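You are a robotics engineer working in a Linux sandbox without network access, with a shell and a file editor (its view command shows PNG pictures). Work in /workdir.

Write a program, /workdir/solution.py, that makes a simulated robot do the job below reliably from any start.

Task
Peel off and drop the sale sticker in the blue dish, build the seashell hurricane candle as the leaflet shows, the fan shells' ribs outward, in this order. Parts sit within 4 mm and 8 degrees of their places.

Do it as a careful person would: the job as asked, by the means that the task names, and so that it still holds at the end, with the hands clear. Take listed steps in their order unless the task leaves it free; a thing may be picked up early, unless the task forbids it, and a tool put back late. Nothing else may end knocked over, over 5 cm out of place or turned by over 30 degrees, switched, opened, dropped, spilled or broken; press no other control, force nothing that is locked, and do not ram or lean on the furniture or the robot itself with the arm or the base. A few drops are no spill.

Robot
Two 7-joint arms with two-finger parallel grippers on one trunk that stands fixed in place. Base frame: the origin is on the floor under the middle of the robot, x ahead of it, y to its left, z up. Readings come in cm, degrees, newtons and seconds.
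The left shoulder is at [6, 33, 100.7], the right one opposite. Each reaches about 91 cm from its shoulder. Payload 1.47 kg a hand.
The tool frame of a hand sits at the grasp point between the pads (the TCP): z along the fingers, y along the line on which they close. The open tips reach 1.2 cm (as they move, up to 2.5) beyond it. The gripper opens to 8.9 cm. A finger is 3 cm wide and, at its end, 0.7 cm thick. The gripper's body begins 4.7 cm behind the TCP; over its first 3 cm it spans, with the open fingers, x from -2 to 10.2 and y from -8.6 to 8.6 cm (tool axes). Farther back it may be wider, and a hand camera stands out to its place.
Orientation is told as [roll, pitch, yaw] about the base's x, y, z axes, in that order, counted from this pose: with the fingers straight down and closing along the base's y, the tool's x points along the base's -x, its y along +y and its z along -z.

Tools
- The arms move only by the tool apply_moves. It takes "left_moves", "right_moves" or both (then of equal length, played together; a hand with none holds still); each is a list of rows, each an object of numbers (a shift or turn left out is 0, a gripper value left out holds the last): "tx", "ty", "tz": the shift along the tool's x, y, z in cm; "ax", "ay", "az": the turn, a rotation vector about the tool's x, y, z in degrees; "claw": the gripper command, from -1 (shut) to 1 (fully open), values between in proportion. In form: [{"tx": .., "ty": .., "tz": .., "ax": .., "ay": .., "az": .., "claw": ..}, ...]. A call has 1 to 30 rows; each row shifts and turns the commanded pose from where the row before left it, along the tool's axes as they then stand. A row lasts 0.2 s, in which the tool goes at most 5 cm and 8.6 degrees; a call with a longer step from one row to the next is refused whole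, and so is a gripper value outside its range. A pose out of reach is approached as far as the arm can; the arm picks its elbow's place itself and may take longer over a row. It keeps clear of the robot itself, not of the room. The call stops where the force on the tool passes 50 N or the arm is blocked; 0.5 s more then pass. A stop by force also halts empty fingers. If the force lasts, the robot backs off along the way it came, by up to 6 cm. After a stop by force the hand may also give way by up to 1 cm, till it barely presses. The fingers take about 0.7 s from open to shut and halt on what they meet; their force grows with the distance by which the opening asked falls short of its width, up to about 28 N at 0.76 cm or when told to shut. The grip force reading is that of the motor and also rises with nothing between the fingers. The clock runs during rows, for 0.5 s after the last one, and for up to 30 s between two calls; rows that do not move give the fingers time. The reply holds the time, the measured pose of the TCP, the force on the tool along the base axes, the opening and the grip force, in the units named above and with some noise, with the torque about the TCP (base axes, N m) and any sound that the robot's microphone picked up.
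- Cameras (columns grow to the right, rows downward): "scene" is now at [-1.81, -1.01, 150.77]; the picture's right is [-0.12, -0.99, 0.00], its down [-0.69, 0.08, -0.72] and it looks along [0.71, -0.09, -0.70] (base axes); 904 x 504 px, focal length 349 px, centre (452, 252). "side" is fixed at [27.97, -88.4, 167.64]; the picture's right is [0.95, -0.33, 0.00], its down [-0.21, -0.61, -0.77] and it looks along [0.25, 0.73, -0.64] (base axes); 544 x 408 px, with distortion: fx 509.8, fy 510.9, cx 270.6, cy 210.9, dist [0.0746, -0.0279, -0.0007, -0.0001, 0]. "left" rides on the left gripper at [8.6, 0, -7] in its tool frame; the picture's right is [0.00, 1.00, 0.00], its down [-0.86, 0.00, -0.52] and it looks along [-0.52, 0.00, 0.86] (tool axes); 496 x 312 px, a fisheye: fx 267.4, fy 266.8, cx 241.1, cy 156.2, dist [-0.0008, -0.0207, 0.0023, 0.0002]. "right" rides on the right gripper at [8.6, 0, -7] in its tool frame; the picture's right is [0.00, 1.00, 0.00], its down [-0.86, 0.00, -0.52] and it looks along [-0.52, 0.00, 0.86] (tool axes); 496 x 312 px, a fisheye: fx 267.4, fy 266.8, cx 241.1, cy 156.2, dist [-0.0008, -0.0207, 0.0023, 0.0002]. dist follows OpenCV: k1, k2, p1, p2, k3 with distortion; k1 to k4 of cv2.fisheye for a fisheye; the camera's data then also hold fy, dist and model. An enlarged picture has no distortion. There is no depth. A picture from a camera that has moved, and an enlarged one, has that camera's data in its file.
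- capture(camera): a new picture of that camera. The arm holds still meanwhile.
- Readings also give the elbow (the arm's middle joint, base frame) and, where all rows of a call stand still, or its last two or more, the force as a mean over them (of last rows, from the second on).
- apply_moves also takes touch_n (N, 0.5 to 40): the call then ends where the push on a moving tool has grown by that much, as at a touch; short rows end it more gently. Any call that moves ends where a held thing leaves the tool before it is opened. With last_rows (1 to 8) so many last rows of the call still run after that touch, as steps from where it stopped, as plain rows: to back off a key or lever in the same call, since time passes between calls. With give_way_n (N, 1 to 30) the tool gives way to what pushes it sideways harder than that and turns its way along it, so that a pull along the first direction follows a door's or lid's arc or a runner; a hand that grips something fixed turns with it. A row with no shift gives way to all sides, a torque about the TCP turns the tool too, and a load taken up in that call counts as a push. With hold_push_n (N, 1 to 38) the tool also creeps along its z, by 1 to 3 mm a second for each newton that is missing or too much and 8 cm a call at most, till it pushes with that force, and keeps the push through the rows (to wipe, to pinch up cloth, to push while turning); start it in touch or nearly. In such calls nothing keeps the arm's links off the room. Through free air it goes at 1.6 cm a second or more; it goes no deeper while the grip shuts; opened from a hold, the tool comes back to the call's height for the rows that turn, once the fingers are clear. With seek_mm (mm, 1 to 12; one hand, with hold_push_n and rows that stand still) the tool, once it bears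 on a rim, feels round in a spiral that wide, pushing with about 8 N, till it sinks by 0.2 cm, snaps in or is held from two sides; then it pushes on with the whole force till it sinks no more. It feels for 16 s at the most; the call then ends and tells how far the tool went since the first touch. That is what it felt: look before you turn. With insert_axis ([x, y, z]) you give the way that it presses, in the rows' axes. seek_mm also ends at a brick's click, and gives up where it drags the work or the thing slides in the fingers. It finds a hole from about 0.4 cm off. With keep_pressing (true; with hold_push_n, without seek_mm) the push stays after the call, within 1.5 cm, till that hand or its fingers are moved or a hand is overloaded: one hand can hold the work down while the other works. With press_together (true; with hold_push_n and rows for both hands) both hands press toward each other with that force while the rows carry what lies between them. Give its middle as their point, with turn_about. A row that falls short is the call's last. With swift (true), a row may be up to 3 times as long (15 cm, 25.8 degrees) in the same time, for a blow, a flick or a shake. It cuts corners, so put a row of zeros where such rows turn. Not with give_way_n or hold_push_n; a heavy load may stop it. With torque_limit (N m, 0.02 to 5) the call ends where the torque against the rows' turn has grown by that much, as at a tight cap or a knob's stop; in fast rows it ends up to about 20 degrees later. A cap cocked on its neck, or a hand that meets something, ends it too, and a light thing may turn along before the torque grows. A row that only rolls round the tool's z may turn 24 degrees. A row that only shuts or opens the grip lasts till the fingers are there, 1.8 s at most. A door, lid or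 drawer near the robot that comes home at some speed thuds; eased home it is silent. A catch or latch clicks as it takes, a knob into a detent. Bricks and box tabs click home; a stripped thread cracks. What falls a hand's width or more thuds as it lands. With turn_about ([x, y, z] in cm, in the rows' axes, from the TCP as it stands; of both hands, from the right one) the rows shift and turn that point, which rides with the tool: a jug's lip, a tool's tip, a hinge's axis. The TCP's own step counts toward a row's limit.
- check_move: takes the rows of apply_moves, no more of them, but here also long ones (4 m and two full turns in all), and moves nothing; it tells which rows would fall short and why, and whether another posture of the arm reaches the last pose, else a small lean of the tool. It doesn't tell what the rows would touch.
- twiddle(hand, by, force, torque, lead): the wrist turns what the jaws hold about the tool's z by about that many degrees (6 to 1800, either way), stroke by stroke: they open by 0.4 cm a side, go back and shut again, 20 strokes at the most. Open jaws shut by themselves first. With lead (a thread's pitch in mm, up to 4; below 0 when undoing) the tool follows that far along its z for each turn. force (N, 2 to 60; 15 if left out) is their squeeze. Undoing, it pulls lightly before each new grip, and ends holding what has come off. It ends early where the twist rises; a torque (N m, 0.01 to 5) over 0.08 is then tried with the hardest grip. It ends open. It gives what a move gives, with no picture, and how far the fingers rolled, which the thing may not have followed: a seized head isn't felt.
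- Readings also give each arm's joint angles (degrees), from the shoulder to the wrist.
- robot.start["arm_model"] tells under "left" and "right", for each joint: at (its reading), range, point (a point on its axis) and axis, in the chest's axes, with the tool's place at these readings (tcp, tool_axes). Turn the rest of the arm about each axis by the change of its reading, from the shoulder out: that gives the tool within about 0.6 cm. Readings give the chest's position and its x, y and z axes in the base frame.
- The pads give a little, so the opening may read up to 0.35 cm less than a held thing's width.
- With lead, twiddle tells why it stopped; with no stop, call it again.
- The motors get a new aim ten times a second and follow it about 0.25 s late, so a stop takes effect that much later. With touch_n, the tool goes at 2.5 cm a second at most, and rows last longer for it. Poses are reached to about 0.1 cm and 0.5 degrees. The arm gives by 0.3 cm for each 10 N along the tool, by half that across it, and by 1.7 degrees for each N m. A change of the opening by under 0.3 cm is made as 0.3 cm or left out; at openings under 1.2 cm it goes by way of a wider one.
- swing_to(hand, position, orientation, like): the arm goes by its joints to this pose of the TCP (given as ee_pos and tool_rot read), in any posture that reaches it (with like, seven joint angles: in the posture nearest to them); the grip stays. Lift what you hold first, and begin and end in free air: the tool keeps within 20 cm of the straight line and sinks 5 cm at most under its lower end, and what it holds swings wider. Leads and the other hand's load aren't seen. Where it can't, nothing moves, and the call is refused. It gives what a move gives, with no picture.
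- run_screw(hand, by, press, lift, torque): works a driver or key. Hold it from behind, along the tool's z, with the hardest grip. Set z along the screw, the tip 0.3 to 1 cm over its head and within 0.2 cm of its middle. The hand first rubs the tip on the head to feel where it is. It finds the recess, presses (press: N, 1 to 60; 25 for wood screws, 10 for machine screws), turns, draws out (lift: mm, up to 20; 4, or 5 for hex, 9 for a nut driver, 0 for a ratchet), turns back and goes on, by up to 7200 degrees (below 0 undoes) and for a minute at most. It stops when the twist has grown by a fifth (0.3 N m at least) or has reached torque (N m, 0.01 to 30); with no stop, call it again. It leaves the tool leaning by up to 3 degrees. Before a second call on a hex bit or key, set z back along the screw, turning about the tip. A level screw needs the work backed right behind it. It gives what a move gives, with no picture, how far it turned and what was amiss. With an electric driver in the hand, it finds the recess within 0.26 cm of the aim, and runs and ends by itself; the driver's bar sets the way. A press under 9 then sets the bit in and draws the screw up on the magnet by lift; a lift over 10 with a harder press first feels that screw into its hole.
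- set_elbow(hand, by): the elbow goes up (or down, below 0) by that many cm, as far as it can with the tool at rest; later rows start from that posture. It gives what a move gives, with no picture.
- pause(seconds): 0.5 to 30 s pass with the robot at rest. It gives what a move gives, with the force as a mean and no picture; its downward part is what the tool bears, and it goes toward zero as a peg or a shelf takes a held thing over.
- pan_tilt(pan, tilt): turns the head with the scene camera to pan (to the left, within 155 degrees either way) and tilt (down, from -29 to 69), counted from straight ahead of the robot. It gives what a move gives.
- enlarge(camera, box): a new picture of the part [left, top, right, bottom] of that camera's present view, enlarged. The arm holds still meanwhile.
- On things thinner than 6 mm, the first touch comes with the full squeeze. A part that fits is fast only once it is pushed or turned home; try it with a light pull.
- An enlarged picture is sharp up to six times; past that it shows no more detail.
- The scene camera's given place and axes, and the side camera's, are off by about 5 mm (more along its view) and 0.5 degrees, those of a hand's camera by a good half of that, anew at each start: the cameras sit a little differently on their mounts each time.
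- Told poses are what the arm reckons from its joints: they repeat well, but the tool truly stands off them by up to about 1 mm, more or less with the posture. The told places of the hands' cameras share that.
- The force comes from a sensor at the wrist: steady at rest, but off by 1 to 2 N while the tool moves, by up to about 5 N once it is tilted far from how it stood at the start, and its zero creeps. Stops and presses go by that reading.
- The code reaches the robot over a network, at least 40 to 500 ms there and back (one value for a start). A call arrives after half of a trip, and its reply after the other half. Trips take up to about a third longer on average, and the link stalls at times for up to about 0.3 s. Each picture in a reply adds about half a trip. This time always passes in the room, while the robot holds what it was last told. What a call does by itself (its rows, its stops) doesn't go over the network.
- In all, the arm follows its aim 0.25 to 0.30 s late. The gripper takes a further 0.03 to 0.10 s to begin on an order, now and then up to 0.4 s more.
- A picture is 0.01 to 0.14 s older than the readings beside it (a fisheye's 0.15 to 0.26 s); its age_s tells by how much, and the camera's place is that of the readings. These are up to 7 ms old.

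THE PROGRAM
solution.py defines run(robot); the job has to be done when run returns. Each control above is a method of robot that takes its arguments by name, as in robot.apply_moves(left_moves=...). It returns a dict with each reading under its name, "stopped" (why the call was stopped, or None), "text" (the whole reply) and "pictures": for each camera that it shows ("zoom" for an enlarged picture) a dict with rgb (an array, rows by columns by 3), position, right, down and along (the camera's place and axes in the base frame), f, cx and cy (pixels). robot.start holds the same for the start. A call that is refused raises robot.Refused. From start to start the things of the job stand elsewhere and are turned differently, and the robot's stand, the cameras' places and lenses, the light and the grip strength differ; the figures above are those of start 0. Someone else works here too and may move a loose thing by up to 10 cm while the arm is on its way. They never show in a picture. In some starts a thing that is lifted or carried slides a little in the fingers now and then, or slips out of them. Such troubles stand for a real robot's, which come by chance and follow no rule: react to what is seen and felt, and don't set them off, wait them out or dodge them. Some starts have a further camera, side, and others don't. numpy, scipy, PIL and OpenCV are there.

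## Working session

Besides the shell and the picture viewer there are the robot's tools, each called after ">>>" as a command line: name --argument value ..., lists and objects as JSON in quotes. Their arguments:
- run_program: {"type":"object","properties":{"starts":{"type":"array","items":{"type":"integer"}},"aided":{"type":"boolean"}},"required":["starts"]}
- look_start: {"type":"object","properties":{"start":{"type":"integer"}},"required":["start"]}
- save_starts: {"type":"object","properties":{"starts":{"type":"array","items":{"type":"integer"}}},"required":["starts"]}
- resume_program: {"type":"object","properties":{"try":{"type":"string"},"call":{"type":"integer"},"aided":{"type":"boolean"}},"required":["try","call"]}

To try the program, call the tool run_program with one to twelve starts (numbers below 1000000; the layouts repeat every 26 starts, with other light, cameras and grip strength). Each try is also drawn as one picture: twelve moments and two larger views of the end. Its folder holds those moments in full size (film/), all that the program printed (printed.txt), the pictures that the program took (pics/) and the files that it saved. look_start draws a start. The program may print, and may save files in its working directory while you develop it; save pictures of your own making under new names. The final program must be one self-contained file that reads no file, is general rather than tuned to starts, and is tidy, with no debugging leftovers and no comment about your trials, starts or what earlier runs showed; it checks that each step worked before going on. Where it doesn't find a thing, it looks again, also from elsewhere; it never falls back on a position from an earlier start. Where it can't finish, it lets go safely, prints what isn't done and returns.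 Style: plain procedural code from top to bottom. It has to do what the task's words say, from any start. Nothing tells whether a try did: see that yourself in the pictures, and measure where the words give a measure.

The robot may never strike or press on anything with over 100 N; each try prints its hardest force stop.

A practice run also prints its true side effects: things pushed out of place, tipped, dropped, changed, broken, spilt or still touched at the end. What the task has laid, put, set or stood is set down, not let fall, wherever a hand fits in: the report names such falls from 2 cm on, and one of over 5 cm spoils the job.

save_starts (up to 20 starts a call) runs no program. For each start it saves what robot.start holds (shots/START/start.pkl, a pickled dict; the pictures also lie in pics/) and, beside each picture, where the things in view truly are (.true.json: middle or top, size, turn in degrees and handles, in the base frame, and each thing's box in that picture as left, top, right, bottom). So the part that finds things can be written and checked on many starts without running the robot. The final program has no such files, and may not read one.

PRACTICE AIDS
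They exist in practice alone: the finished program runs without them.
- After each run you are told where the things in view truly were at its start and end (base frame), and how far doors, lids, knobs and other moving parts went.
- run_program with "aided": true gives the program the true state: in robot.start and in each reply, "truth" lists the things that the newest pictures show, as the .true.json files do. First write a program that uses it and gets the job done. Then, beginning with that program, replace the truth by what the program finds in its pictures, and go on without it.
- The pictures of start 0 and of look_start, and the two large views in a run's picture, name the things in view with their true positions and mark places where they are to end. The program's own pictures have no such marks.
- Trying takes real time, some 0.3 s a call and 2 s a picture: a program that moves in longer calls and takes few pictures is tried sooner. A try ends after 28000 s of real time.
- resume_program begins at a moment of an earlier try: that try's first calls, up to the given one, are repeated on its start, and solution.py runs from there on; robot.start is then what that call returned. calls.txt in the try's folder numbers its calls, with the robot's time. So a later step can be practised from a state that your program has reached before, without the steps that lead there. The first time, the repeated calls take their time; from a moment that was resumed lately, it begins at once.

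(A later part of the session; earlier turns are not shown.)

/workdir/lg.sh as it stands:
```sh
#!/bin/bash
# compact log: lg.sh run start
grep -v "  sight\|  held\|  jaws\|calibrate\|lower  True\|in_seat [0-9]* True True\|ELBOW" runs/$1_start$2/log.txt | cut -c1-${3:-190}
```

>>> run_program --starts '[104,107,109,112,113,115,116,117,120,123,126,129]'

```text
start 104: the program ran to its end; ended at 1201 s after 721 calls; force stops 0; side effects: none; picture: runs/025_start104/film.png
truly, at the start (base frame, cm): sale sticker middle [42.2, -21.3, 97.9], turned -132.0 degrees; blue dish middle [45.6, 27.4, 93.1], turned 4.0 degrees; wax bed middle [53.8, -6.0, 93.4], turned -90.0 degrees; pink fan shell middle [61.2, 23.5, 94.4], turned -90.0 degrees; brown spiral shell middle [54.6, 29.1, 93.8], turned -178.0 degrees; pink fan shell middle [61.2, 17.9, 94.4], turned -90.0 degrees; brown spiral shell middle [68.1, 13.8, 93.8], turned -176.0 degrees; pink fan shell middle [61.2, 12.3, 94.4], turned -90.0 degrees; brown spiral shell middle [51.8, 14.0, 95.0], turned -135.0 degrees; pink fan shell middle [61.2, 6.7, 94.4], turned -90.0 degrees; brown spiral shell middle [50.7, 19.4, 95.0], turned -113.0 degrees; small glass middle [44.4, -23.3, 95.3], turned -132.0 degrees; tall orange candle middle [46.8, 8.0, 95.9], turned -90.0 degrees; glass chimney middle [60.5, -40.7, 97.8], turned -64.0 degrees; project board middle [53.8, -6.0, 92.1], turned -90.0 degrees; wax pouring pitcher middle [54.0, 42.0, 99.1], turned -130.0 degrees
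truly, at the end (base frame, cm): sale sticker middle [46.2, 28.2, 92.5], turned -158.0 degrees; blue dish middle [45.6, 27.4, 93.1], turned 4.0 degrees; wax bed middle [53.6, -6.2, 93.4], turned -91.0 degrees; pink fan shell middle [48.9, -6.2, 95.6], turned -90.0 degrees; brown spiral shell middle [56.9, -9.5, 96.2], turned 16.0 degrees; pink fan shell middle [53.6, -11.0, 95.6], turned -1.0 degrees; brown spiral shell middle [50.4, -2.9, 96.2], turned 154.0 degrees; pink fan shell middle [53.7, -1.5, 95.6], turned -179.0 degrees; brown spiral shell middle [56.9, -3.0, 96.2], turned 104.0 degrees; pink fan shell middle [58.4, -6.2, 95.6], turned 90.0 degrees; brown spiral shell middle [50.3, -9.5, 96.2], turned 127.0 degrees; small glass middle [53.7, -6.2, 96.5], turned -98.0 degrees; tall orange candle middle [53.7, -6.4, 97.8], turned 39.0 degrees; glass chimney middle [53.6, -6.2, 99.4], turned -94.0 degrees; wax pouring pitcher middle [54.0, 42.0, 99.1], turned -130.0 degrees; kettle switch middle [45.4, 64.2, 94.8], turned to 0.0 degrees (shut 0.0, open 14.0)
truly, parts that move: kettle switch turns from 0 (shut) to 14 (open) degrees: 0 at the start, 0 to 0 on the way, 0 at the end; kitchen scale tare button slides from 0 (shut) to 2 (open) mm: -0 at the start, -0 to -0 on the way, -0 at the end; top linen drawer unit drawer slides from 0 (shut) to 475 (open) mm: -0 at the start, -0 to -0 on the way, -0 at the end
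Trouble: the hand didn't get over the blue dish
Trouble: the hand didn't get over the blue dish
Trouble: the hand didn't get over the blue dish
Trouble: the hand didn't get over the blue dish
Trouble: the right hand stopped on its way: stopped in row 4 (right hand): the held thing left the tool; the commanded pose is now the measured one
The sticker is in the dish and the hurricane candle is built.

start 107: the program ran to its end; ended at 710 s after 504 calls; force stops 0; side effects: none; picture: runs/025_start107/film.png
truly, at the start (base frame, cm): sale sticker middle [44.7, -24.0, 97.9], turned -164.0 degrees; blue dish middle [45.5, 20.5, 93.2], turned -63.0 degrees; wax bed middle [53.8, -6.0, 93.4], turned -90.0 degrees; pink fan shell middle [61.2, 23.5, 94.4], turned -90.0 degrees; brown spiral shell middle [58.7, 29.9, 93.8], turned -62.0 degrees; pink fan shell middle [61.2, 17.9, 94.4], turned -90.0 degrees; brown spiral shell middle [71.2, 12.2, 93.8], turned -36.0 degrees; pink fan shell middle [61.2, 12.3, 94.4], turned -90.0 degrees; brown spiral shell middle [51.9, 9.4, 95.0], turned -25.0 degrees; pink fan shell middle [61.2, 6.7, 94.4], turned -90.0 degrees; brown spiral shell middle [66.1, 12.3, 93.8], turned 84.0 degrees; small glass middle [45.5, -26.9, 95.3], turned -164.0 degrees; tall orange candle middle [46.8, 8.0, 95.9], turned -90.0 degrees; glass chimney middle [60.1, -39.0, 97.9], turned 1.0 degrees; project board middle [53.8, -6.0, 92.1], turned -90.0 degrees; wax pouring pitcher middle [54.0, 42.0, 99.1], turned -130.0 degrees
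truly, at the end (base frame, cm): sale sticker middle [45.4, 19.8, 92.9], turned -180.0 degrees; blue dish middle [45.4, 20.5, 93.2], turned -63.0 degrees; wax bed middle [53.7, -6.0, 93.4], turned -90.0 degrees; pink fan shell middle [49.0, -6.1, 95.6], turned -90.0 degrees; brown spiral shell middle [56.9, -2.8, 96.2], turned -16.0 degrees; pink fan shell middle [53.8, -10.7, 95.6], turned 0.0 degrees; brown spiral shell middle [50.4, -2.8, 96.2], turned -34.0 degrees; pink fan shell middle [53.8, -1.3, 95.6], turned 180.0 degrees; brown spiral shell middle [50.5, -9.3, 96.2], turned -69.0 degrees; pink fan shell middle [58.4, -6.0, 95.6], turned 90.0 degrees; brown spiral shell middle [57.0, -9.2, 96.2], turned 128.0 degrees; small glass middle [53.6, -6.0, 96.5], turned -75.0 degrees; tall orange candle middle [53.8, -6.2, 97.8], turned -164.0 degrees; glass chimney middle [53.9, -6.1, 99.4], turned -30.0 degrees; wax pouring pitcher middle [54.0, 42.0, 99.1], turned -130.0 degrees; kettle switch middle [45.3, 64.3, 94.8], turned to 0.0 degrees (shut 0.0, open 14.0)
truly, parts that move: kettle switch turns from 0 (shut) to 14 (open) degrees: 0 at the start, 0 to 0 on the way, 0 at the end; kitchen scale tare button slides from 0 (shut) to 2 (open) mm: -0 at the start, -0 to -0 on the way, -0 at the end
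The sticker is in the dish and the hurricane candle is built.

start 109: the program ran to its end; ended at 846 s after 558 calls; force stops 0; side effects: none; picture: runs/025_start109/film.png
truly, at the start (base frame, cm): sale sticker middle [50.3, -29.2, 97.9], turned 67.0 degrees; blue dish middle [47.2, 20.2, 93.2], turned -90.0 degrees; wax bed middle [53.8, -6.0, 93.4], turned -90.0 degrees; pink fan shell middle [61.2, 23.5, 94.4], turned -90.0 degrees; brown spiral shell middle [61.9, 28.0, 93.8], turned -67.0 degrees; pink fan shell middle [61.2, 17.9, 94.4], turned -90.0 degrees; brown spiral shell middle [68.1, 13.4, 93.8], turned 175.0 degrees; pink fan shell middle [61.2, 12.3, 94.4], turned -90.0 degrees; brown spiral shell middle [57.3, -19.8, 95.0], turned 127.0 degrees; pink fan shell middle [61.2, 6.7, 94.4], turned -90.0 degrees; brown spiral shell middle [50.9, 8.5, 95.0], turned -178.0 degrees; small glass middle [47.5, -28.0, 95.3], turned 67.0 degrees; tall orange candle middle [44.2, 8.9, 95.9], turned -45.0 degrees; glass chimney middle [60.3, -41.2, 97.8], turned -4.0 degrees; project board middle [53.8, -6.0, 92.1], turned -90.0 degrees; wax pouring pitcher middle [54.0, 42.0, 99.1], turned -130.0 degrees
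truly, at the end (base frame, cm): sale sticker middle [47.1, 19.8, 92.9], turned -180.0 degrees; blue dish middle [47.2, 20.2, 93.2], turned -90.0 degrees; wax bed middle [53.9, -6.2, 93.4], turned -90.0 degrees; pink fan shell middle [49.1, -6.2, 95.6], turned -89.0 degrees; brown spiral shell middle [50.6, -2.9, 96.2], turned 67.0 degrees; pink fan shell middle [53.9, -11.0, 95.6], turned 0.0 degrees; brown spiral shell middle [50.6, -9.5, 96.2], turned 131.0 degrees; pink fan shell middle [54.0, -1.5, 95.6], turned 180.0 degrees; brown spiral shell middle [57.1, -9.4, 96.2], turned 172.0 degrees; pink fan shell middle [58.6, -6.3, 95.6], turned 90.0 degrees; brown spiral shell middle [57.2, -3.0, 96.2], turned 136.0 degrees; small glass middle [53.9, -6.2, 96.5], turned -76.0 degrees; tall orange candle middle [54.0, -6.5, 97.8], turned -121.0 degrees; glass chimney middle [54.0, -6.3, 99.4], turned 10.0 degrees; wax pouring pitcher middle [54.0, 42.0, 99.1], turned -130.0 degrees; kettle switch middle [45.3, 64.3, 94.8], turned to 0.0 degrees (shut 0.0, open 14.0)
truly, parts that move: kettle switch turns from 0 (shut) to 14 (open) degrees: 0 at the start, 0 to 0 on the way, 0 at the end; kitchen scale tare button slides from 0 (shut) to 2 (open) mm: -0 at the start, -0 to -0 on the way, -0 at the end
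The sticker is in the dish and the hurricane candle is built.

start 112: the program did not end by itself; ended at 77 s after 39 calls; force stops 0; side effects: none; picture: runs/025_start112/film.png
truly, at the start (base frame, cm): sale sticker middle [49.4, -22.7, 97.9], turned 171.0 degrees; blue dish middle [42.2, 15.2, 93.2], turned -90.0 degrees; wax bed middle [48.8, -11.0, 93.4], turned -90.0 degrees; pink fan shell middle [56.2, 18.5, 94.4], turned -90.0 degrees; brown spiral shell middle [51.1, 21.7, 95.0], turned -141.0 degrees; pink fan shell middle [56.2, 12.9, 94.4], turned -90.0 degrees; brown spiral shell middle [59.8, 10.4, 93.4], turned 24.0 degrees; pink fan shell middle [56.2, 7.3, 94.4], turned -90.0 degrees; brown spiral shell middle [44.4, 8.2, 95.0], turned 12.0 degrees; pink fan shell middle [56.2, 1.7, 94.4], turned -90.0 degrees; brown spiral shell middle [62.9, 5.9, 92.0], turned 91.0 degrees; small glass middle [48.9, -25.7, 95.3], turned 171.0 degrees; tall orange candle middle [41.8, 3.0, 95.9], turned -90.0 degrees; glass chimney middle [54.2, -47.0, 97.8], turned -49.0 degrees; project board middle [48.8, -11.0, 92.1], turned -90.0 degrees; wax pouring pitcher middle [49.0, 37.0, 99.1], turned -130.0 degrees
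truly, at the end (base frame, cm): sale sticker middle [49.4, -22.7, 97.9], turned 171.0 degrees; blue dish middle [42.2, 15.2, 93.2], turned -90.0 degrees; wax bed middle [48.8, -11.0, 93.4], turned -90.0 degrees; pink fan shell middle [56.2, 18.5, 94.4], turned -90.0 degrees; brown spiral shell middle [51.1, 21.7, 95.0], turned -141.0 degrees; pink fan shell middle [56.2, 12.9, 94.4], turned -90.0 degrees; brown spiral shell middle [59.8, 10.4, 93.4], turned 24.0 degrees; pink fan shell middle [56.2, 7.3, 94.4], turned -90.0 degrees; brown spiral shell middle [44.4, 8.2, 95.0], turned 12.0 degrees; pink fan shell middle [56.2, 1.7, 94.4], turned -90.0 degrees; brown spiral shell middle [62.9, 5.9, 92.0], turned 91.0 degrees; small glass middle [48.9, -25.7, 95.3], turned 171.0 degrees; tall orange candle middle [41.8, 3.0, 95.9], turned -90.0 degrees; glass chimney middle [54.2, -47.0, 97.8], turned -49.0 degrees; project board middle [48.8, -11.0, 92.1], turned -90.0 degrees; kitchen scale tare button middle [65.4, 18.0, 92.9], slid to -0.0 (shut 0.0, open 0.2)
truly, parts that move: kettle switch turns from 0 (shut) to 14 (open) degrees: 0 at the start, 0 to 0 on the way, 0 at the end; kitchen scale tare button slides from 0 (shut) to 2 (open) mm: -0 at the start, -0 to -0 on the way, -0 at the end

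start 113: the program ran to its end; ended at 813 s after 542 calls; force stops 0; side effects: none; picture: runs/025_start113/film.png
truly, at the start (base frame, cm): sale sticker middle [48.6, -31.7, 97.9], turned 87.0 degrees; blue dish middle [47.2, 15.2, 93.2], turned -90.0 degrees; wax bed middle [56.0, -12.3, 93.4], turned -67.0 degrees; pink fan shell middle [61.2, 18.5, 94.4], turned -90.0 degrees; brown spiral shell middle [64.0, 24.0, 93.8], turned 14.0 degrees; pink fan shell middle [61.2, 12.9, 94.4], turned -90.0 degrees; brown spiral shell middle [65.2, 2.9, 93.3], turned -88.0 degrees; pink fan shell middle [61.2, 7.3, 94.4], turned -90.0 degrees; brown spiral shell middle [64.8, 8.3, 95.0], turned 101.0 degrees; pink fan shell middle [61.2, 1.7, 94.4], turned -90.0 degrees; brown spiral shell middle [48.0, 23.1, 93.8], turned 74.0 degrees; small glass middle [45.6, -31.5, 95.3], turned 87.0 degrees; tall orange candle middle [47.6, 6.3, 95.9], turned -47.0 degrees; glass chimney middle [57.3, -36.5, 98.2], turned -90.0 degrees; project board middle [53.8, -11.0, 92.1], turned -90.0 degrees
truly, at the end (base frame, cm): sale sticker middle [47.2, 14.4, 92.9], turned 178.0 degrees; blue dish middle [47.2, 15.2, 93.2], turned -90.0 degrees; wax bed middle [55.9, -12.3, 93.4], turned -68.0 degrees; pink fan shell middle [51.6, -14.1, 95.6], turned -68.0 degrees; brown spiral shell middle [54.1, -16.5, 96.2], turned 67.0 degrees; pink fan shell middle [54.1, -7.9, 95.6], turned -158.0 degrees; brown spiral shell middle [60.1, -14.1, 96.2], turned -69.0 degrees; pink fan shell middle [60.2, -10.5, 95.6], turned 112.0 degrees; brown spiral shell middle [51.7, -10.5, 96.2], turned 174.0 degrees; pink fan shell middle [57.7, -16.6, 95.6], turned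 23.0 degrees; brown spiral shell middle [57.7, -8.1, 96.2], turned 51.0 degrees; small glass middle [55.8, -12.2, 96.5], turned -114.0 degrees; tall orange candle middle [56.0, -12.4, 97.8], turned -100.0 degrees; glass chimney middle [55.8, -12.3, 99.4], turned -69.0 degrees; kettle switch middle [45.4, 59.2, 94.8], turned to 0.0 degrees (shut 0.0, open 14.0); wax pouring pitcher middle [54.0, 37.0, 99.1], turned -130.0 degrees
truly, parts that move: kettle switch turns from 0 (shut) to 14 (open) degrees: 0 at the start, 0 to 0 on the way, 0 at the end; kitchen scale tare button slides from 0 (shut) to 2 (open) mm: -0 at the start, -0 to -0 on the way, -0 at the end
The sticker is in the dish and the hurricane candle is built.

start 115: the program ran to its end; ended at 1000 s after 599 calls; force stops 0; side effects: none; picture: runs/025_start115/film.png
truly, at the start (base frame, cm): sale sticker middle [46.9, -26.6, 97.9], turned -126.0 degrees; blue dish middle [52.2, 20.2, 93.2], turned -90.0 degrees; wax bed middle [58.8, -6.0, 93.4], turned -90.0 degrees; pink fan shell middle [66.2, 23.5, 94.4], turned -90.0 degrees; brown spiral shell middle [63.7, 28.2, 93.8], turned -20.0 degrees; pink fan shell middle [66.2, 17.9, 94.4], turned -90.0 degrees; brown spiral shell middle [48.8, 30.3, 92.0], turned 156.0 degrees; pink fan shell middle [66.2, 12.3, 94.4], turned -90.0 degrees; brown spiral shell middle [58.2, 28.2, 93.8], turned 174.0 degrees; pink fan shell middle [66.2, 6.7, 94.4], turned -90.0 degrees; brown spiral shell middle [56.8, 11.6, 95.0], turned -109.0 degrees; small glass middle [49.3, -28.4, 95.3], turned -126.0 degrees; tall orange candle middle [65.0, -23.8, 95.9], turned 83.0 degrees; glass chimney middle [62.0, -35.6, 98.2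], turned -5.0 degrees; kettle switch middle [50.3, 64.3, 94.8], turned to 0.0 degrees (shut 0.0, open 14.0); kettle lid middle [60.1, 69.5, 112.5], turned to -0.0 degrees (shut 0.0, open 82.0)
truly, at the end (base frame, cm): sale sticker middle [51.9, 19.4, 92.9], turned 180.0 degrees; blue dish middle [52.1, 20.2, 93.2], turned -90.0 degrees; wax bed middle [58.8, -6.0, 93.4], turned -90.0 degrees; pink fan shell middle [54.0, -6.0, 95.6], turned -90.0 degrees; brown spiral shell middle [55.5, -9.2, 96.2], turned 25.0 degrees; pink fan shell middle [63.5, -5.9, 95.6], turned 89.0 degrees; brown spiral shell middle [62.0, -9.2, 96.2], turned -152.0 degrees; pink fan shell middle [58.8, -1.3, 95.6], turned -179.0 degrees; brown spiral shell middle [62.1, -2.7, 96.2], turned -142.0 degrees; pink fan shell middle [58.8, -10.7, 95.6], turned 1.0 degrees; brown spiral shell middle [55.6, -2.8, 96.2], turned -62.0 degrees; small glass middle [58.8, -6.0, 96.5], turned 148.0 degrees; tall orange candle middle [58.8, -6.3, 97.8], turned -37.0 degrees; glass chimney middle [58.7, -6.1, 99.4], turned -4.0 degrees; kettle switch middle [50.3, 64.3, 94.8], turned to 0.0 degrees (shut 0.0, open 14.0); wax pouring pitcher middle [59.0, 42.0, 99.1], turned -130.0 degrees
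truly, parts that move: kettle switch turns from 0 (shut) to 14 (open) degrees: 0 at the start, 0 to 0 on the way, 0 at the end; kettle lid turns from 0 (shut) to 82 (open) degrees: -0 at the start, -0 to -0 on the way, -0 at the end; kitchen scale tare button slides from 0 (shut) to 2 (open) mm: -0 at the start, -0 to -0 on the way, -0 at the end
The sticker is in the dish and the hurricane candle is built.

start 116: the program ran to its end; ended at 1167 s after 605 calls; force stops 0; side effects: none; picture: runs/025_start116/film.png
truly, at the start (base frame, cm): sale sticker middle [47.4, -39.6, 97.9], turned -76.0 degrees; blue dish middle [50.7, 8.5, 93.2], turned 95.0 degrees; wax bed middle [58.8, -16.0, 93.4], turned -90.0 degrees; pink fan shell middle [66.2, 13.5, 94.4], turned -90.0 degrees; brown spiral shell middle [64.4, 19.7, 93.8], turned -32.0 degrees; pink fan shell middle [66.2, 7.9, 94.4], turned -90.0 degrees; brown spiral shell middle [72.9, 8.7, 92.0], turned 90.0 degrees; pink fan shell middle [66.2, 2.3, 94.4], turned -90.0 degrees; brown spiral shell middle [57.0, -1.8, 95.0], turned -25.0 degrees; pink fan shell middle [66.2, -3.3, 94.4], turned -90.0 degrees; brown spiral shell middle [72.6, 2.8, 93.8], turned -83.0 degrees; small glass middle [50.3, -38.8, 95.3], turned -76.0 degrees; tall orange candle middle [51.8, -2.0, 95.9], turned -90.0 degrees; glass chimney middle [65.4, -48.5, 98.0], turned -166.0 degrees; kettle lid middle [60.1, 59.4, 112.5], turned to -0.0 degrees (shut 0.0, open 82.0); kettle switch middle [50.4, 54.2, 94.8], turned to 0.0 degrees (shut 0.0, open 14.0)
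truly, at the end (base frame, cm): sale sticker middle [50.0, 8.1, 92.9], turned 161.0 degrees; blue dish middle [50.6, 8.5, 93.2], turned 96.0 degrees; wax bed middle [58.4, -16.0, 93.4], turned -89.0 degrees; pink fan shell middle [58.3, -11.3, 95.6], turned -179.0 degrees; brown spiral shell middle [61.6, -12.6, 96.2], turned -3.0 degrees; pink fan shell middle [53.7, -16.0, 95.6], turned -89.0 degrees; brown spiral shell middle [55.1, -12.7, 96.2], turned -94.0 degrees; pink fan shell middle [58.4, -20.7, 95.6], turned -2.0 degrees; brown spiral shell middle [61.7, -19.1, 96.2], turned 20.0 degrees; pink fan shell middle [63.1, -15.9, 95.6], turned 90.0 degrees; brown spiral shell middle [55.2, -19.2, 96.2], turned -98.0 degrees; small glass middle [58.4, -15.9, 96.5], turned -164.0 degrees; tall orange candle middle [58.5, -16.2, 97.8], turned -163.0 degrees; glass chimney middle [58.4, -16.0, 99.4], turned -120.0 degrees; kettle switch middle [50.4, 54.2, 94.8], turned to 0.0 degrees (shut 0.0, open 14.0); kettle lid middle [60.1, 59.4, 112.5], turned to -0.0 degrees (shut 0.0, open 82.0)
truly, parts that move: kettle lid turns from 0 (shut) to 82 (open) degrees: -0 at the start, -0 to -0 on the way, -0 at the end; kettle switch turns from 0 (shut) to 14 (open) degrees: 0 at the start, 0 to 0 on the way, 0 at the end; kitchen scale tare button slides from 0 (shut) to 2 (open) mm: -0 at the start, -0 to -0 on the way, -0 at the end
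The sticker is in the dish and the hurricane candle is built.

start 117: the program ran to its end; ended at 879 s after 575 calls; force stops 0; side effects: none; picture: runs/025_start117/film.png
truly, at the start (base frame, cm): sale sticker middle [45.7, -14.3, 97.9], turned 160.0 degrees; blue dish middle [42.2, 25.2, 93.2], turned -90.0 degrees; wax bed middle [48.8, -1.0, 93.4], turned -90.0 degrees; pink fan shell middle [56.2, 28.5, 94.4], turned -90.0 degrees; brown spiral shell middle [62.5, 31.4, 93.6], turned 70.0 degrees; pink fan shell middle [56.2, 22.9, 94.4], turned -90.0 degrees; brown spiral shell middle [59.6, 11.6, 95.0], turned -169.0 degrees; pink fan shell middle [56.2, 17.3, 94.4], turned -90.0 degrees; brown spiral shell middle [64.1, 16.7, 93.8], turned -157.0 degrees; pink fan shell middle [56.2, 11.7, 94.4], turned -90.0 degrees; brown spiral shell middle [43.3, 33.8, 93.8], turned 155.0 degrees; small glass middle [44.7, -17.1, 95.3], turned 160.0 degrees; tall orange candle middle [43.1, 15.2, 95.9], turned 174.0 degrees; glass chimney middle [52.7, -35.7, 98.0], turned 93.0 degrees; project board middle [48.8, -1.0, 92.1], turned -90.0 degrees; whelk shell middle [66.0, -2.8, 92.3], turned 64.0 degrees
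truly, at the end (base frame, cm): sale sticker middle [42.3, 25.0, 92.9], turned -179.0 degrees; blue dish middle [42.2, 25.2, 93.2], turned -90.0 degrees; wax bed middle [48.6, -1.1, 93.4], turned -89.0 degrees; pink fan shell middle [43.8, -1.2, 95.6], turned -89.0 degrees; brown spiral shell middle [45.2, 2.1, 96.2], turned -156.0 degrees; pink fan shell middle [53.3, -1.1, 95.6], turned 91.0 degrees; brown spiral shell middle [51.8, 2.1, 96.2], turned 147.0 degrees; pink fan shell middle [48.7, -5.9, 95.6], turned 1.0 degrees; brown spiral shell middle [45.4, -4.4, 96.2], turned 160.0 degrees; pink fan shell middle [48.5, 3.6, 95.6], turned 179.0 degrees; brown spiral shell middle [51.9, -4.3, 96.2], turned -54.0 degrees; small glass middle [48.6, -1.0, 96.5], turned -87.0 degrees; tall orange candle middle [48.5, -1.3, 97.8], turned 98.0 degrees; glass chimney middle [48.6, -1.1, 99.4], turned 108.0 degrees; wax pouring pitcher middle [49.0, 47.0, 99.1], turned -130.0 degrees; trivet middle [49.0, 47.0, 91.9], turned -90.0 degrees
truly, parts that move: kitchen scale tare button slides from 0 (shut) to 2 (open) mm: -0 at the start, -0 to -0 on the way, -0 at the end
The sticker is in the dish and the hurricane candle is built.

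start 120: the program ran to its end; ended at 977 s after 590 calls; force stops 0; side effects: none; picture: runs/025_start120/film.png
truly, at the start (base frame, cm): sale sticker middle [45.2, -26.7, 97.9], turned 164.0 degrees; blue dish middle [45.2, 20.6, 93.2], turned -88.0 degrees; wax bed middle [53.8, -6.0, 93.4], turned -90.0 degrees; pink fan shell middle [61.2, 23.5, 94.4], turned -90.0 degrees; brown spiral shell middle [67.5, 22.6, 93.6], turned -90.0 degrees; pink fan shell middle [61.2, 17.9, 94.4], turned -90.0 degrees; brown spiral shell middle [46.0, 28.2, 93.8], turned -112.0 degrees; pink fan shell middle [61.2, 12.3, 94.4], turned -90.0 degrees; brown spiral shell middle [43.7, 9.4, 95.0], turned -157.0 degrees; pink fan shell middle [61.2, 6.7, 94.4], turned -90.0 degrees; brown spiral shell middle [50.0, 10.0, 95.0], turned 58.0 degrees; small glass middle [44.4, -29.6, 95.3], turned 164.0 degrees; tall orange candle middle [67.7, 15.3, 94.7], turned 54.0 degrees; glass chimney middle [57.8, -40.7, 98.0], turned 91.0 degrees; project board middle [53.8, -6.0, 92.1], turned -90.0 degrees; wax pouring pitcher middle [54.0, 42.0, 99.1], turned -130.0 degrees
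truly, at the end (base frame, cm): sale sticker middle [45.0, 19.9, 92.9], turned 179.0 degrees; blue dish middle [45.1, 20.6, 93.2], turned -88.0 degrees; wax bed middle [53.6, -6.1, 93.4], turned -90.0 degrees; pink fan shell middle [53.5, -10.8, 95.6], turned 0.0 degrees; brown spiral shell middle [56.8, -9.4, 96.2], turned 44.0 degrees; pink fan shell middle [48.9, -6.1, 95.6], turned -90.0 degrees; brown spiral shell middle [50.4, -2.8, 96.2], turned -172.0 degrees; pink fan shell middle [53.7, -1.3, 95.6], turned 180.0 degrees; brown spiral shell middle [50.4, -9.2, 96.2], turned 157.0 degrees; pink fan shell middle [58.4, -6.1, 95.6], turned 90.0 degrees; brown spiral shell middle [57.0, -2.8, 96.2], turned 12.0 degrees; small glass middle [53.6, -6.0, 96.5], turned -164.0 degrees; tall orange candle middle [53.7, -6.2, 97.8], turned -38.0 degrees; glass chimney middle [53.7, -6.0, 99.4], turned 105.0 degrees; wax pouring pitcher middle [54.0, 42.0, 99.1], turned -130.0 degrees; kettle switch middle [45.4, 64.2, 94.8], turned to 0.0 degrees (shut 0.0, open 14.0)
truly, parts that move: kettle switch turns from 0 (shut) to 14 (open) degrees: 0 at the start, 0 to 0 on the way, 0 at the end; kitchen scale tare button slides from 0 (shut) to 2 (open) mm: -0 at the start, -0 to -0 on the way, -0 at the end
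The sticker is in the dish and the hurricane candle is built.

start 123: the program ran to its end; ended at 761 s after 512 calls; force stops 0; side effects: none; picture: runs/025_start123/film.png
truly, at the start (base frame, cm): sale sticker middle [44.5, -28.6, 97.9], turned 2.0 degrees; blue dish middle [45.7, 15.0, 93.2], turned 170.0 degrees; wax bed middle [53.8, -11.0, 93.4], turned -90.0 degrees; pink fan shell middle [61.2, 18.5, 94.4], turned -90.0 degrees; brown spiral shell middle [62.6, 22.7, 93.8], turned 175.0 degrees; pink fan shell middle [61.2, 12.9, 94.4], turned -90.0 degrees; brown spiral shell middle [55.3, 12.9, 95.0], turned -90.0 degrees; pink fan shell middle [61.2, 7.3, 94.4], turned -90.0 degrees; brown spiral shell middle [64.9, 10.5, 95.0], turned -27.0 degrees; pink fan shell middle [61.2, 1.7, 94.4], turned -90.0 degrees; brown spiral shell middle [69.0, 7.5, 93.8], turned -127.0 degrees; small glass middle [44.4, -25.6, 95.3], turned 2.0 degrees; tall orange candle middle [45.6, 5.5, 95.9], turned 140.0 degrees; glass chimney middle [58.3, -45.8, 98.0], turned 94.0 degrees; wax pouring pitcher middle [54.0, 37.0, 99.1], turned -130.0 degrees; project board middle [53.8, -11.0, 92.1], turned -90.0 degrees
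truly, at the end (base frame, cm): sale sticker middle [46.0, 14.5, 92.9], turned 180.0 degrees; blue dish middle [45.7, 15.0, 93.2], turned 170.0 degrees; wax bed middle [53.5, -11.0, 93.4], turned -90.0 degrees; pink fan shell middle [48.7, -11.1, 95.6], turned -89.0 degrees; brown spiral shell middle [56.7, -7.8, 96.2], turned 24.0 degrees; pink fan shell middle [53.4, -15.7, 95.6], turned 0.0 degrees; brown spiral shell middle [56.8, -14.2, 96.2], turned -45.0 degrees; pink fan shell middle [53.4, -6.3, 95.6], turned 179.0 degrees; brown spiral shell middle [50.2, -7.7, 96.2], turned 17.0 degrees; pink fan shell middle [58.2, -11.0, 95.6], turned 90.0 degrees; brown spiral shell middle [50.3, -14.3, 96.2], turned -143.0 degrees; small glass middle [53.4, -11.0, 96.5], turned -167.0 degrees; tall orange candle middle [53.5, -11.2, 97.8], turned 66.0 degrees; glass chimney middle [53.4, -11.1, 99.4], turned 110.0 degrees; kettle switch middle [45.4, 59.2, 94.8], turned to 0.0 degrees (shut 0.0, open 14.0); wax pouring pitcher middle [54.0, 37.0, 99.1], turned -130.0 degrees
truly, parts that move: kettle lid turns from 0 (shut) to 82 (open) degrees: -0 at the start, -0 to -0 on the way, -0 at the end; kettle switch turns from 0 (shut) to 14 (open) degrees: 0 at the start, 0 to 0 on the way, 0 at the end; kitchen scale tare button slides from 0 (shut) to 2 (open) mm: -0 at the start, -0 to -0 on the way, -0 at the end
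The sticker is in the dish and the hurricane candle is built.

start 126: the program ran to its end; ended at 1006 s after 589 calls; force stops 0; side effects: none; picture: runs/025_start126/film.png
truly, at the start (base frame, cm): sale sticker middle [65.8, -18.7, 97.9], turned -171.0 degrees; blue dish middle [52.2, 20.2, 93.2], turned -90.0 degrees; wax bed middle [58.8, -6.0, 93.4], turned -90.0 degrees; pink fan shell middle [66.2, 23.5, 94.4], turned -90.0 degrees; brown spiral shell middle [60.3, 23.5, 95.0], turned -90.0 degrees; pink fan shell middle [66.2, 17.9, 94.4], turned -90.0 degrees; brown spiral shell middle [52.2, 28.4, 93.8], turned 114.0 degrees; pink fan shell middle [66.2, 12.3, 94.4], turned -90.0 degrees; brown spiral shell middle [60.3, 12.3, 95.0], turned -90.0 degrees; pink fan shell middle [66.2, 6.7, 94.4], turned -90.0 degrees; brown spiral shell middle [73.4, 9.8, 92.0], turned 95.0 degrees; small glass middle [66.3, -21.7, 95.3], turned -171.0 degrees; tall orange candle middle [51.8, 8.0, 95.9], turned -90.0 degrees; glass chimney middle [56.4, -38.6, 98.2], turned -147.0 degrees; wax pouring pitcher middle [59.0, 42.0, 99.1], turned -130.0 degrees; project board middle [58.8, -6.0, 92.1], turned -90.0 degrees
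truly, at the end (base frame, cm): sale sticker middle [52.0, 19.5, 92.9], turned 180.0 degrees; blue dish middle [52.1, 20.2, 93.2], turned -90.0 degrees; wax bed middle [58.7, -6.0, 93.4], turned -90.0 degrees; pink fan shell middle [58.7, -10.7, 95.6], turned 1.0 degrees; brown spiral shell middle [55.5, -2.7, 96.2], turned 134.0 degrees; pink fan shell middle [58.8, -1.3, 95.6], turned 180.0 degrees; brown spiral shell middle [62.0, -2.8, 96.2], turned 173.0 degrees; pink fan shell middle [63.4, -6.0, 95.6], turned 90.0 degrees; brown spiral shell middle [55.4, -9.3, 96.2], turned -136.0 degrees; pink fan shell middle [54.0, -6.0, 95.6], turned -90.0 degrees; brown spiral shell middle [62.0, -9.2, 96.2], turned 75.0 degrees; small glass middle [58.7, -6.0, 96.5], turned -69.0 degrees; tall orange candle middle [58.7, -6.2, 97.8], turned -165.0 degrees; glass chimney middle [58.6, -6.0, 99.4], turned -147.0 degrees; kettle switch middle [50.3, 64.3, 94.8], turned to 0.0 degrees (shut 0.0, open 14.0); wax pouring pitcher middle [59.0, 42.0, 99.1], turned -130.0 degrees
truly, parts that move: kettle switch turns from 0 (shut) to 14 (open) degrees: 0 at the start, 0 to 0 on the way, 0 at the end; kitchen scale tare button slides from 0 (shut) to 2 (open) mm: -0 at the start, -0 to -0 on the way, -0 at the end
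The sticker is in the dish and the hurricane candle is built.

start 129: the program ran to its end; ended at 961 s after 618 calls; force stops 0; side effects: none; picture: runs/025_start129/film.png
truly, at the start (base frame, cm): sale sticker middle [47.4, -26.1, 97.9], turned -137.0 degrees; blue dish middle [51.9, 19.0, 93.2], turned -150.0 degrees; wax bed middle [58.8, -11.0, 93.4], turned -90.0 degrees; pink fan shell middle [66.2, 18.5, 94.4], turned -90.0 degrees; brown spiral shell middle [65.5, 23.0, 93.8], turned -25.0 degrees; pink fan shell middle [66.2, 12.9, 94.4], turned -90.0 degrees; brown spiral shell middle [73.5, 11.8, 92.0], turned -90.0 degrees; pink fan shell middle [66.2, 7.3, 94.4], turned -90.0 degrees; brown spiral shell middle [56.8, 7.8, 95.0], turned 3.0 degrees; pink fan shell middle [66.2, 1.7, 94.4], turned -90.0 degrees; brown spiral shell middle [50.5, 7.9, 95.0], turned 172.0 degrees; small glass middle [49.4, -28.3, 95.3], turned -137.0 degrees; tall orange candle middle [51.8, 3.0, 95.9], turned -90.0 degrees; glass chimney middle [64.7, -36.8, 98.2], turned 145.0 degrees; kettle lid middle [60.1, 64.5, 112.5], turned to -0.0 degrees (shut 0.0, open 82.0); kettle middle [60.0, 61.7, 102.4], turned -90.0 degrees
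truly, at the end (base frame, cm): sale sticker middle [51.7, 18.3, 92.9], turned 155.0 degrees; blue dish middle [51.9, 19.0, 93.2], turned -150.0 degrees; wax bed middle [59.0, -11.2, 93.4], turned -89.0 degrees; pink fan shell middle [54.3, -11.3, 95.6], turned -89.0 degrees; brown spiral shell middle [55.7, -8.0, 96.2], turned 112.0 degrees; pink fan shell middle [59.0, -6.5, 95.6], turned -179.0 degrees; brown spiral shell middle [55.9, -14.5, 96.2], turned 103.0 degrees; pink fan shell middle [63.7, -11.1, 95.6], turned 91.0 degrees; brown spiral shell middle [62.2, -8.0, 96.2], turned 124.0 degrees; pink fan shell middle [59.2, -16.0, 95.6], turned 1.0 degrees; brown spiral shell middle [62.4, -14.4, 96.2], turned 113.0 degrees; small glass middle [59.0, -11.3, 96.5], turned -148.0 degrees; tall orange candle middle [59.2, -11.2, 97.8], turned -164.0 degrees; glass chimney middle [58.9, -11.3, 99.4], turned 146.0 degrees; kettle switch middle [50.3, 59.3, 94.8], turned to 0.0 degrees (shut 0.0, open 14.0); wax pouring pitcher middle [59.0, 37.0, 99.1], turned -130.0 degrees
truly, parts that move: kettle lid turns from 0 (shut) to 82 (open) degrees: -0 at the start, -0 to -0 on the way, -0 at the end; kettle switch turns from 0 (shut) to 14 (open) degrees: 0 at the start, 0 to 0 on the way, 0 at the end; kitchen scale tare button slides from 0 (shut) to 2 (open) mm: -0 at the start, -0 to -0 on the way, -0 at the end
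The sticker is in the dish and the hurricane candle is built.
```

```bash
cd /workdir; ls -la runs/025_start112 | head -20; cat runs/025_start112/printed.txt; cat runs/025_start112/log.txt | cut -c1-200; tail -4 runs/025_start112/calls.txt; free -m; nproc; dmesg 2>/dev/null | tail -5
```

```text
total 7576
drwxr-xr-x  4 agent agent    4096 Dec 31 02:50 .
drwxr-xr-x 94 agent agent    4096 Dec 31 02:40 ..
-rw-r--r--  1 agent agent     730 Jan  1  1970 calls.txt
-rw-r--r--  1 agent agent   44675 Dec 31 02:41 d001_bed.jpg
-rw-r--r--  1 agent agent  602870 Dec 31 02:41 d001_bed.pkl
-rw-r--r--  1 agent agent 2560727 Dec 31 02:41 d002_area.pkl
-rw-r--r--  1 agent agent 2621694 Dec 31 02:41 d003_area.pkl
drwxr-xr-x  2 agent agent    4096 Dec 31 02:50 film
-rw-r--r--  1 agent agent 1800216 Jan  1  1970 film.png
-rw-r--r--  1 agent agent     251 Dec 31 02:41 log.txt
drwxr-xr-x  2 agent agent    4096 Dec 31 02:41 pics
-rw-r--r--  1 agent agent       0 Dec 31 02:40 printed.txt
-rw-r--r--  1 agent agent   88664 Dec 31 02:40 solution.py
  39   calibrate right 0.99 [ 0.03  0.22  0.48  0.07  0.1  -0.09]
  39   bed True 0.87 moved [0.85 0.07]  #1
  59    ELBOW right [-12.4, -36.0, 123.9] [-11.61, -31.8, 124.69] 1.3 s None
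  65   calibrate left 0.98 [ 0.09  0.   -0.13 -0.15  0.08  0.2 ]
36 72.6 s apply_moves
37 74.6 s apply_moves
38 75.9 s pause
39 76.2 s enlarge
               total        used        free      shared  buff/cache   available
Mem:            3984         320        3727          13         121        3664
Swap:              0           0           0
2
```

```bash
cd /workdir && ./lg.sh 025 104 200 | head -40; grep -h END runs/025*/log.txt
```

```text
  36   bed True 0.92 moved [0.62 0.65]  #1
  73  search di 0.83 [46 28 92] ca 0.85 [47  8 96] ch 0.65 [ 61 -41 100] gl 0.76 [ 44 -23  96] fa 0.65 [61 12 95] fa 0.64 [61  7 95] fa 0.62 [61 24 95] fa 0.61 [61 18 95] sp 0.50 [52 14 95] sp 0.47 [5
  73 PICK call 39 right glass  [ 44.5 -23.3  96.2] tilt 0 -> [ 50.92  -9.02 100.4 ] side 180 (0, 5.4, 0, 1.3, 12) cost 4.9
 140 PEEL in the hand left 0.01 0.21 #9
 173 TROUBLE RuntimeError: the hand didn't get over the blue dish ['step', 'step', 'drop_sticker', 'check']
 238 TROUBLE RuntimeError: the hand didn't get over the blue dish ['step', 'step', 'drop_sticker', 'check']
 295 TROUBLE RuntimeError: the hand didn't get over the blue dish ['step', 'step', 'drop_sticker', 'check']
 336 TROUBLE RuntimeError: the hand didn't get over the blue dish ['step', 'step', 'drop_sticker', 'check']
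 382 STICKER in the dish 0.190 [ 45.47  28.35 107.85] [0.0, -0.1, -165.0] [] #12
 382 PICK call 216 left fan  [61.3 12.3 94.8] tilt 0 -> 1 side 270 (0, 3.1, 0, 1.0, 0) cost 0.4
 440 PICK call 256 left fan  [61.3  6.7 94.8] tilt 0 -> 0 side 270 (0, 3.1, 0, 1.0, 0) cost 0.7
 494 PICK call 293 left fan  [61.3 23.5 94.8] tilt 0 -> 2 side 90 (0, 3.1, 0, 1.0, 0) cost 1.2
 547 PICK call 331 left fan  [61.3 18.  94.8] tilt 0 -> 3 side 90 (0, 3.1, 0, 1.0, 0) cost 1.3
 600 PICK call 369 left spiral  [51.8 14.  95. ] tilt 0 -> 4 side 75 (0, 2.75, 0, 0.8, 0) cost 0.3
 659 PICK call 407 left spiral  [50.7 19.4 95. ] tilt 0 -> 6 side 75 (0, 2.75, 0, 0.8, 0) cost 0.4
 722 PICK call 444 left spiral  [68.3 13.8 93.8] tilt 0 -> 5 side 75 (0, 2.75, 0, 0.8, 0) cost 0.4
 777 PICK call 481 left spiral  [54.6 29.1 93.8] tilt 0 -> 7 side 30 (0, 2.75, 0, 0.8, 0) cost 1.4
 835 PICK call 518 right glass  [ 61.3 -19.4  96.2] tilt 0 -> 8 side 75 (0, 5.4, 0, 0.7, 0) cost 3.9
 866    STOP row 4 (right hand): the held thing left the tool; the comma [([60.14, -17.75, 107.4], [-0.3, 0.0, -0.2])]
 868 TROUBLE RuntimeError: the right hand stopped on its way: stopped in row 4 (right hand): the held thing left the tool; the commanded pose is now the measured one ['step', 'step', 'transfer', 'plac
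 900   bed True 0.62 moved [0.22 0.07]  #55
 915   in_seat 8 False None 0.22 off [0.09 0.06 0.16] tilt 2 seat  #56
 915   in_seat 2 True False 0.68 off [-0.26 -0.04  0.18] tilt 1 seat  #59
 960  search di 0.62 [45 28 92] ca 0.86 [46 14 96] ch 0.63 [ 61 -41 100] gl 0.72 [ 62 -20  96] [0, 1, 3, 4, 5, 6, 7]
 960 PICK call 573 left fan  [49.  -6.2 96.2] tilt 1 -> 2 side 90 (0, 3.1, 0, 1.0, 0) cost 5.3
 989   bed True 0.46 moved [-0.26 -0.19]  #71
1018 PICK call 610 right glass  [ 61.9 -19.5  96.2] tilt 0 -> 8 side 300 (0, 5.4, 0, 0.7, 0) cost 4.1
1076 PICK call 645 right candle  [45.7 14.  96. ] tilt 0 -> 9 side 165 (0, 5.6, 0, 0.5, 0) cost 2.4
1134 PICK call 680 right chimney  [ 60.6 -40.8  99.9] tilt 9 -> 10 side 45 (-6.25, 10.6, 0, 1.4, 0) cost -0.8
1200 END in the dish [] troubles 5 cpu 114
1200 END in the dish [] troubles 5 cpu 114
 710 END in the dish [] troubles 0 cpu 89
 846 END in the dish [] troubles 0 cpu 101
 813 END in the dish [] troubles 0 cpu 112
1000 END in the dish [] troubles 0 cpu 150
1167 END in the dish [] troubles 0 cpu 148
 879 END in the dish [] troubles 0 cpu 145
 977 END in the dish [] troubles 0 cpu 149
 761 END in the dish [] troubles 0 cpu 94
1006 END in the dish [] troubles 0 cpu 148
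 961 END in the dish [] troubles 0 cpu 139
```

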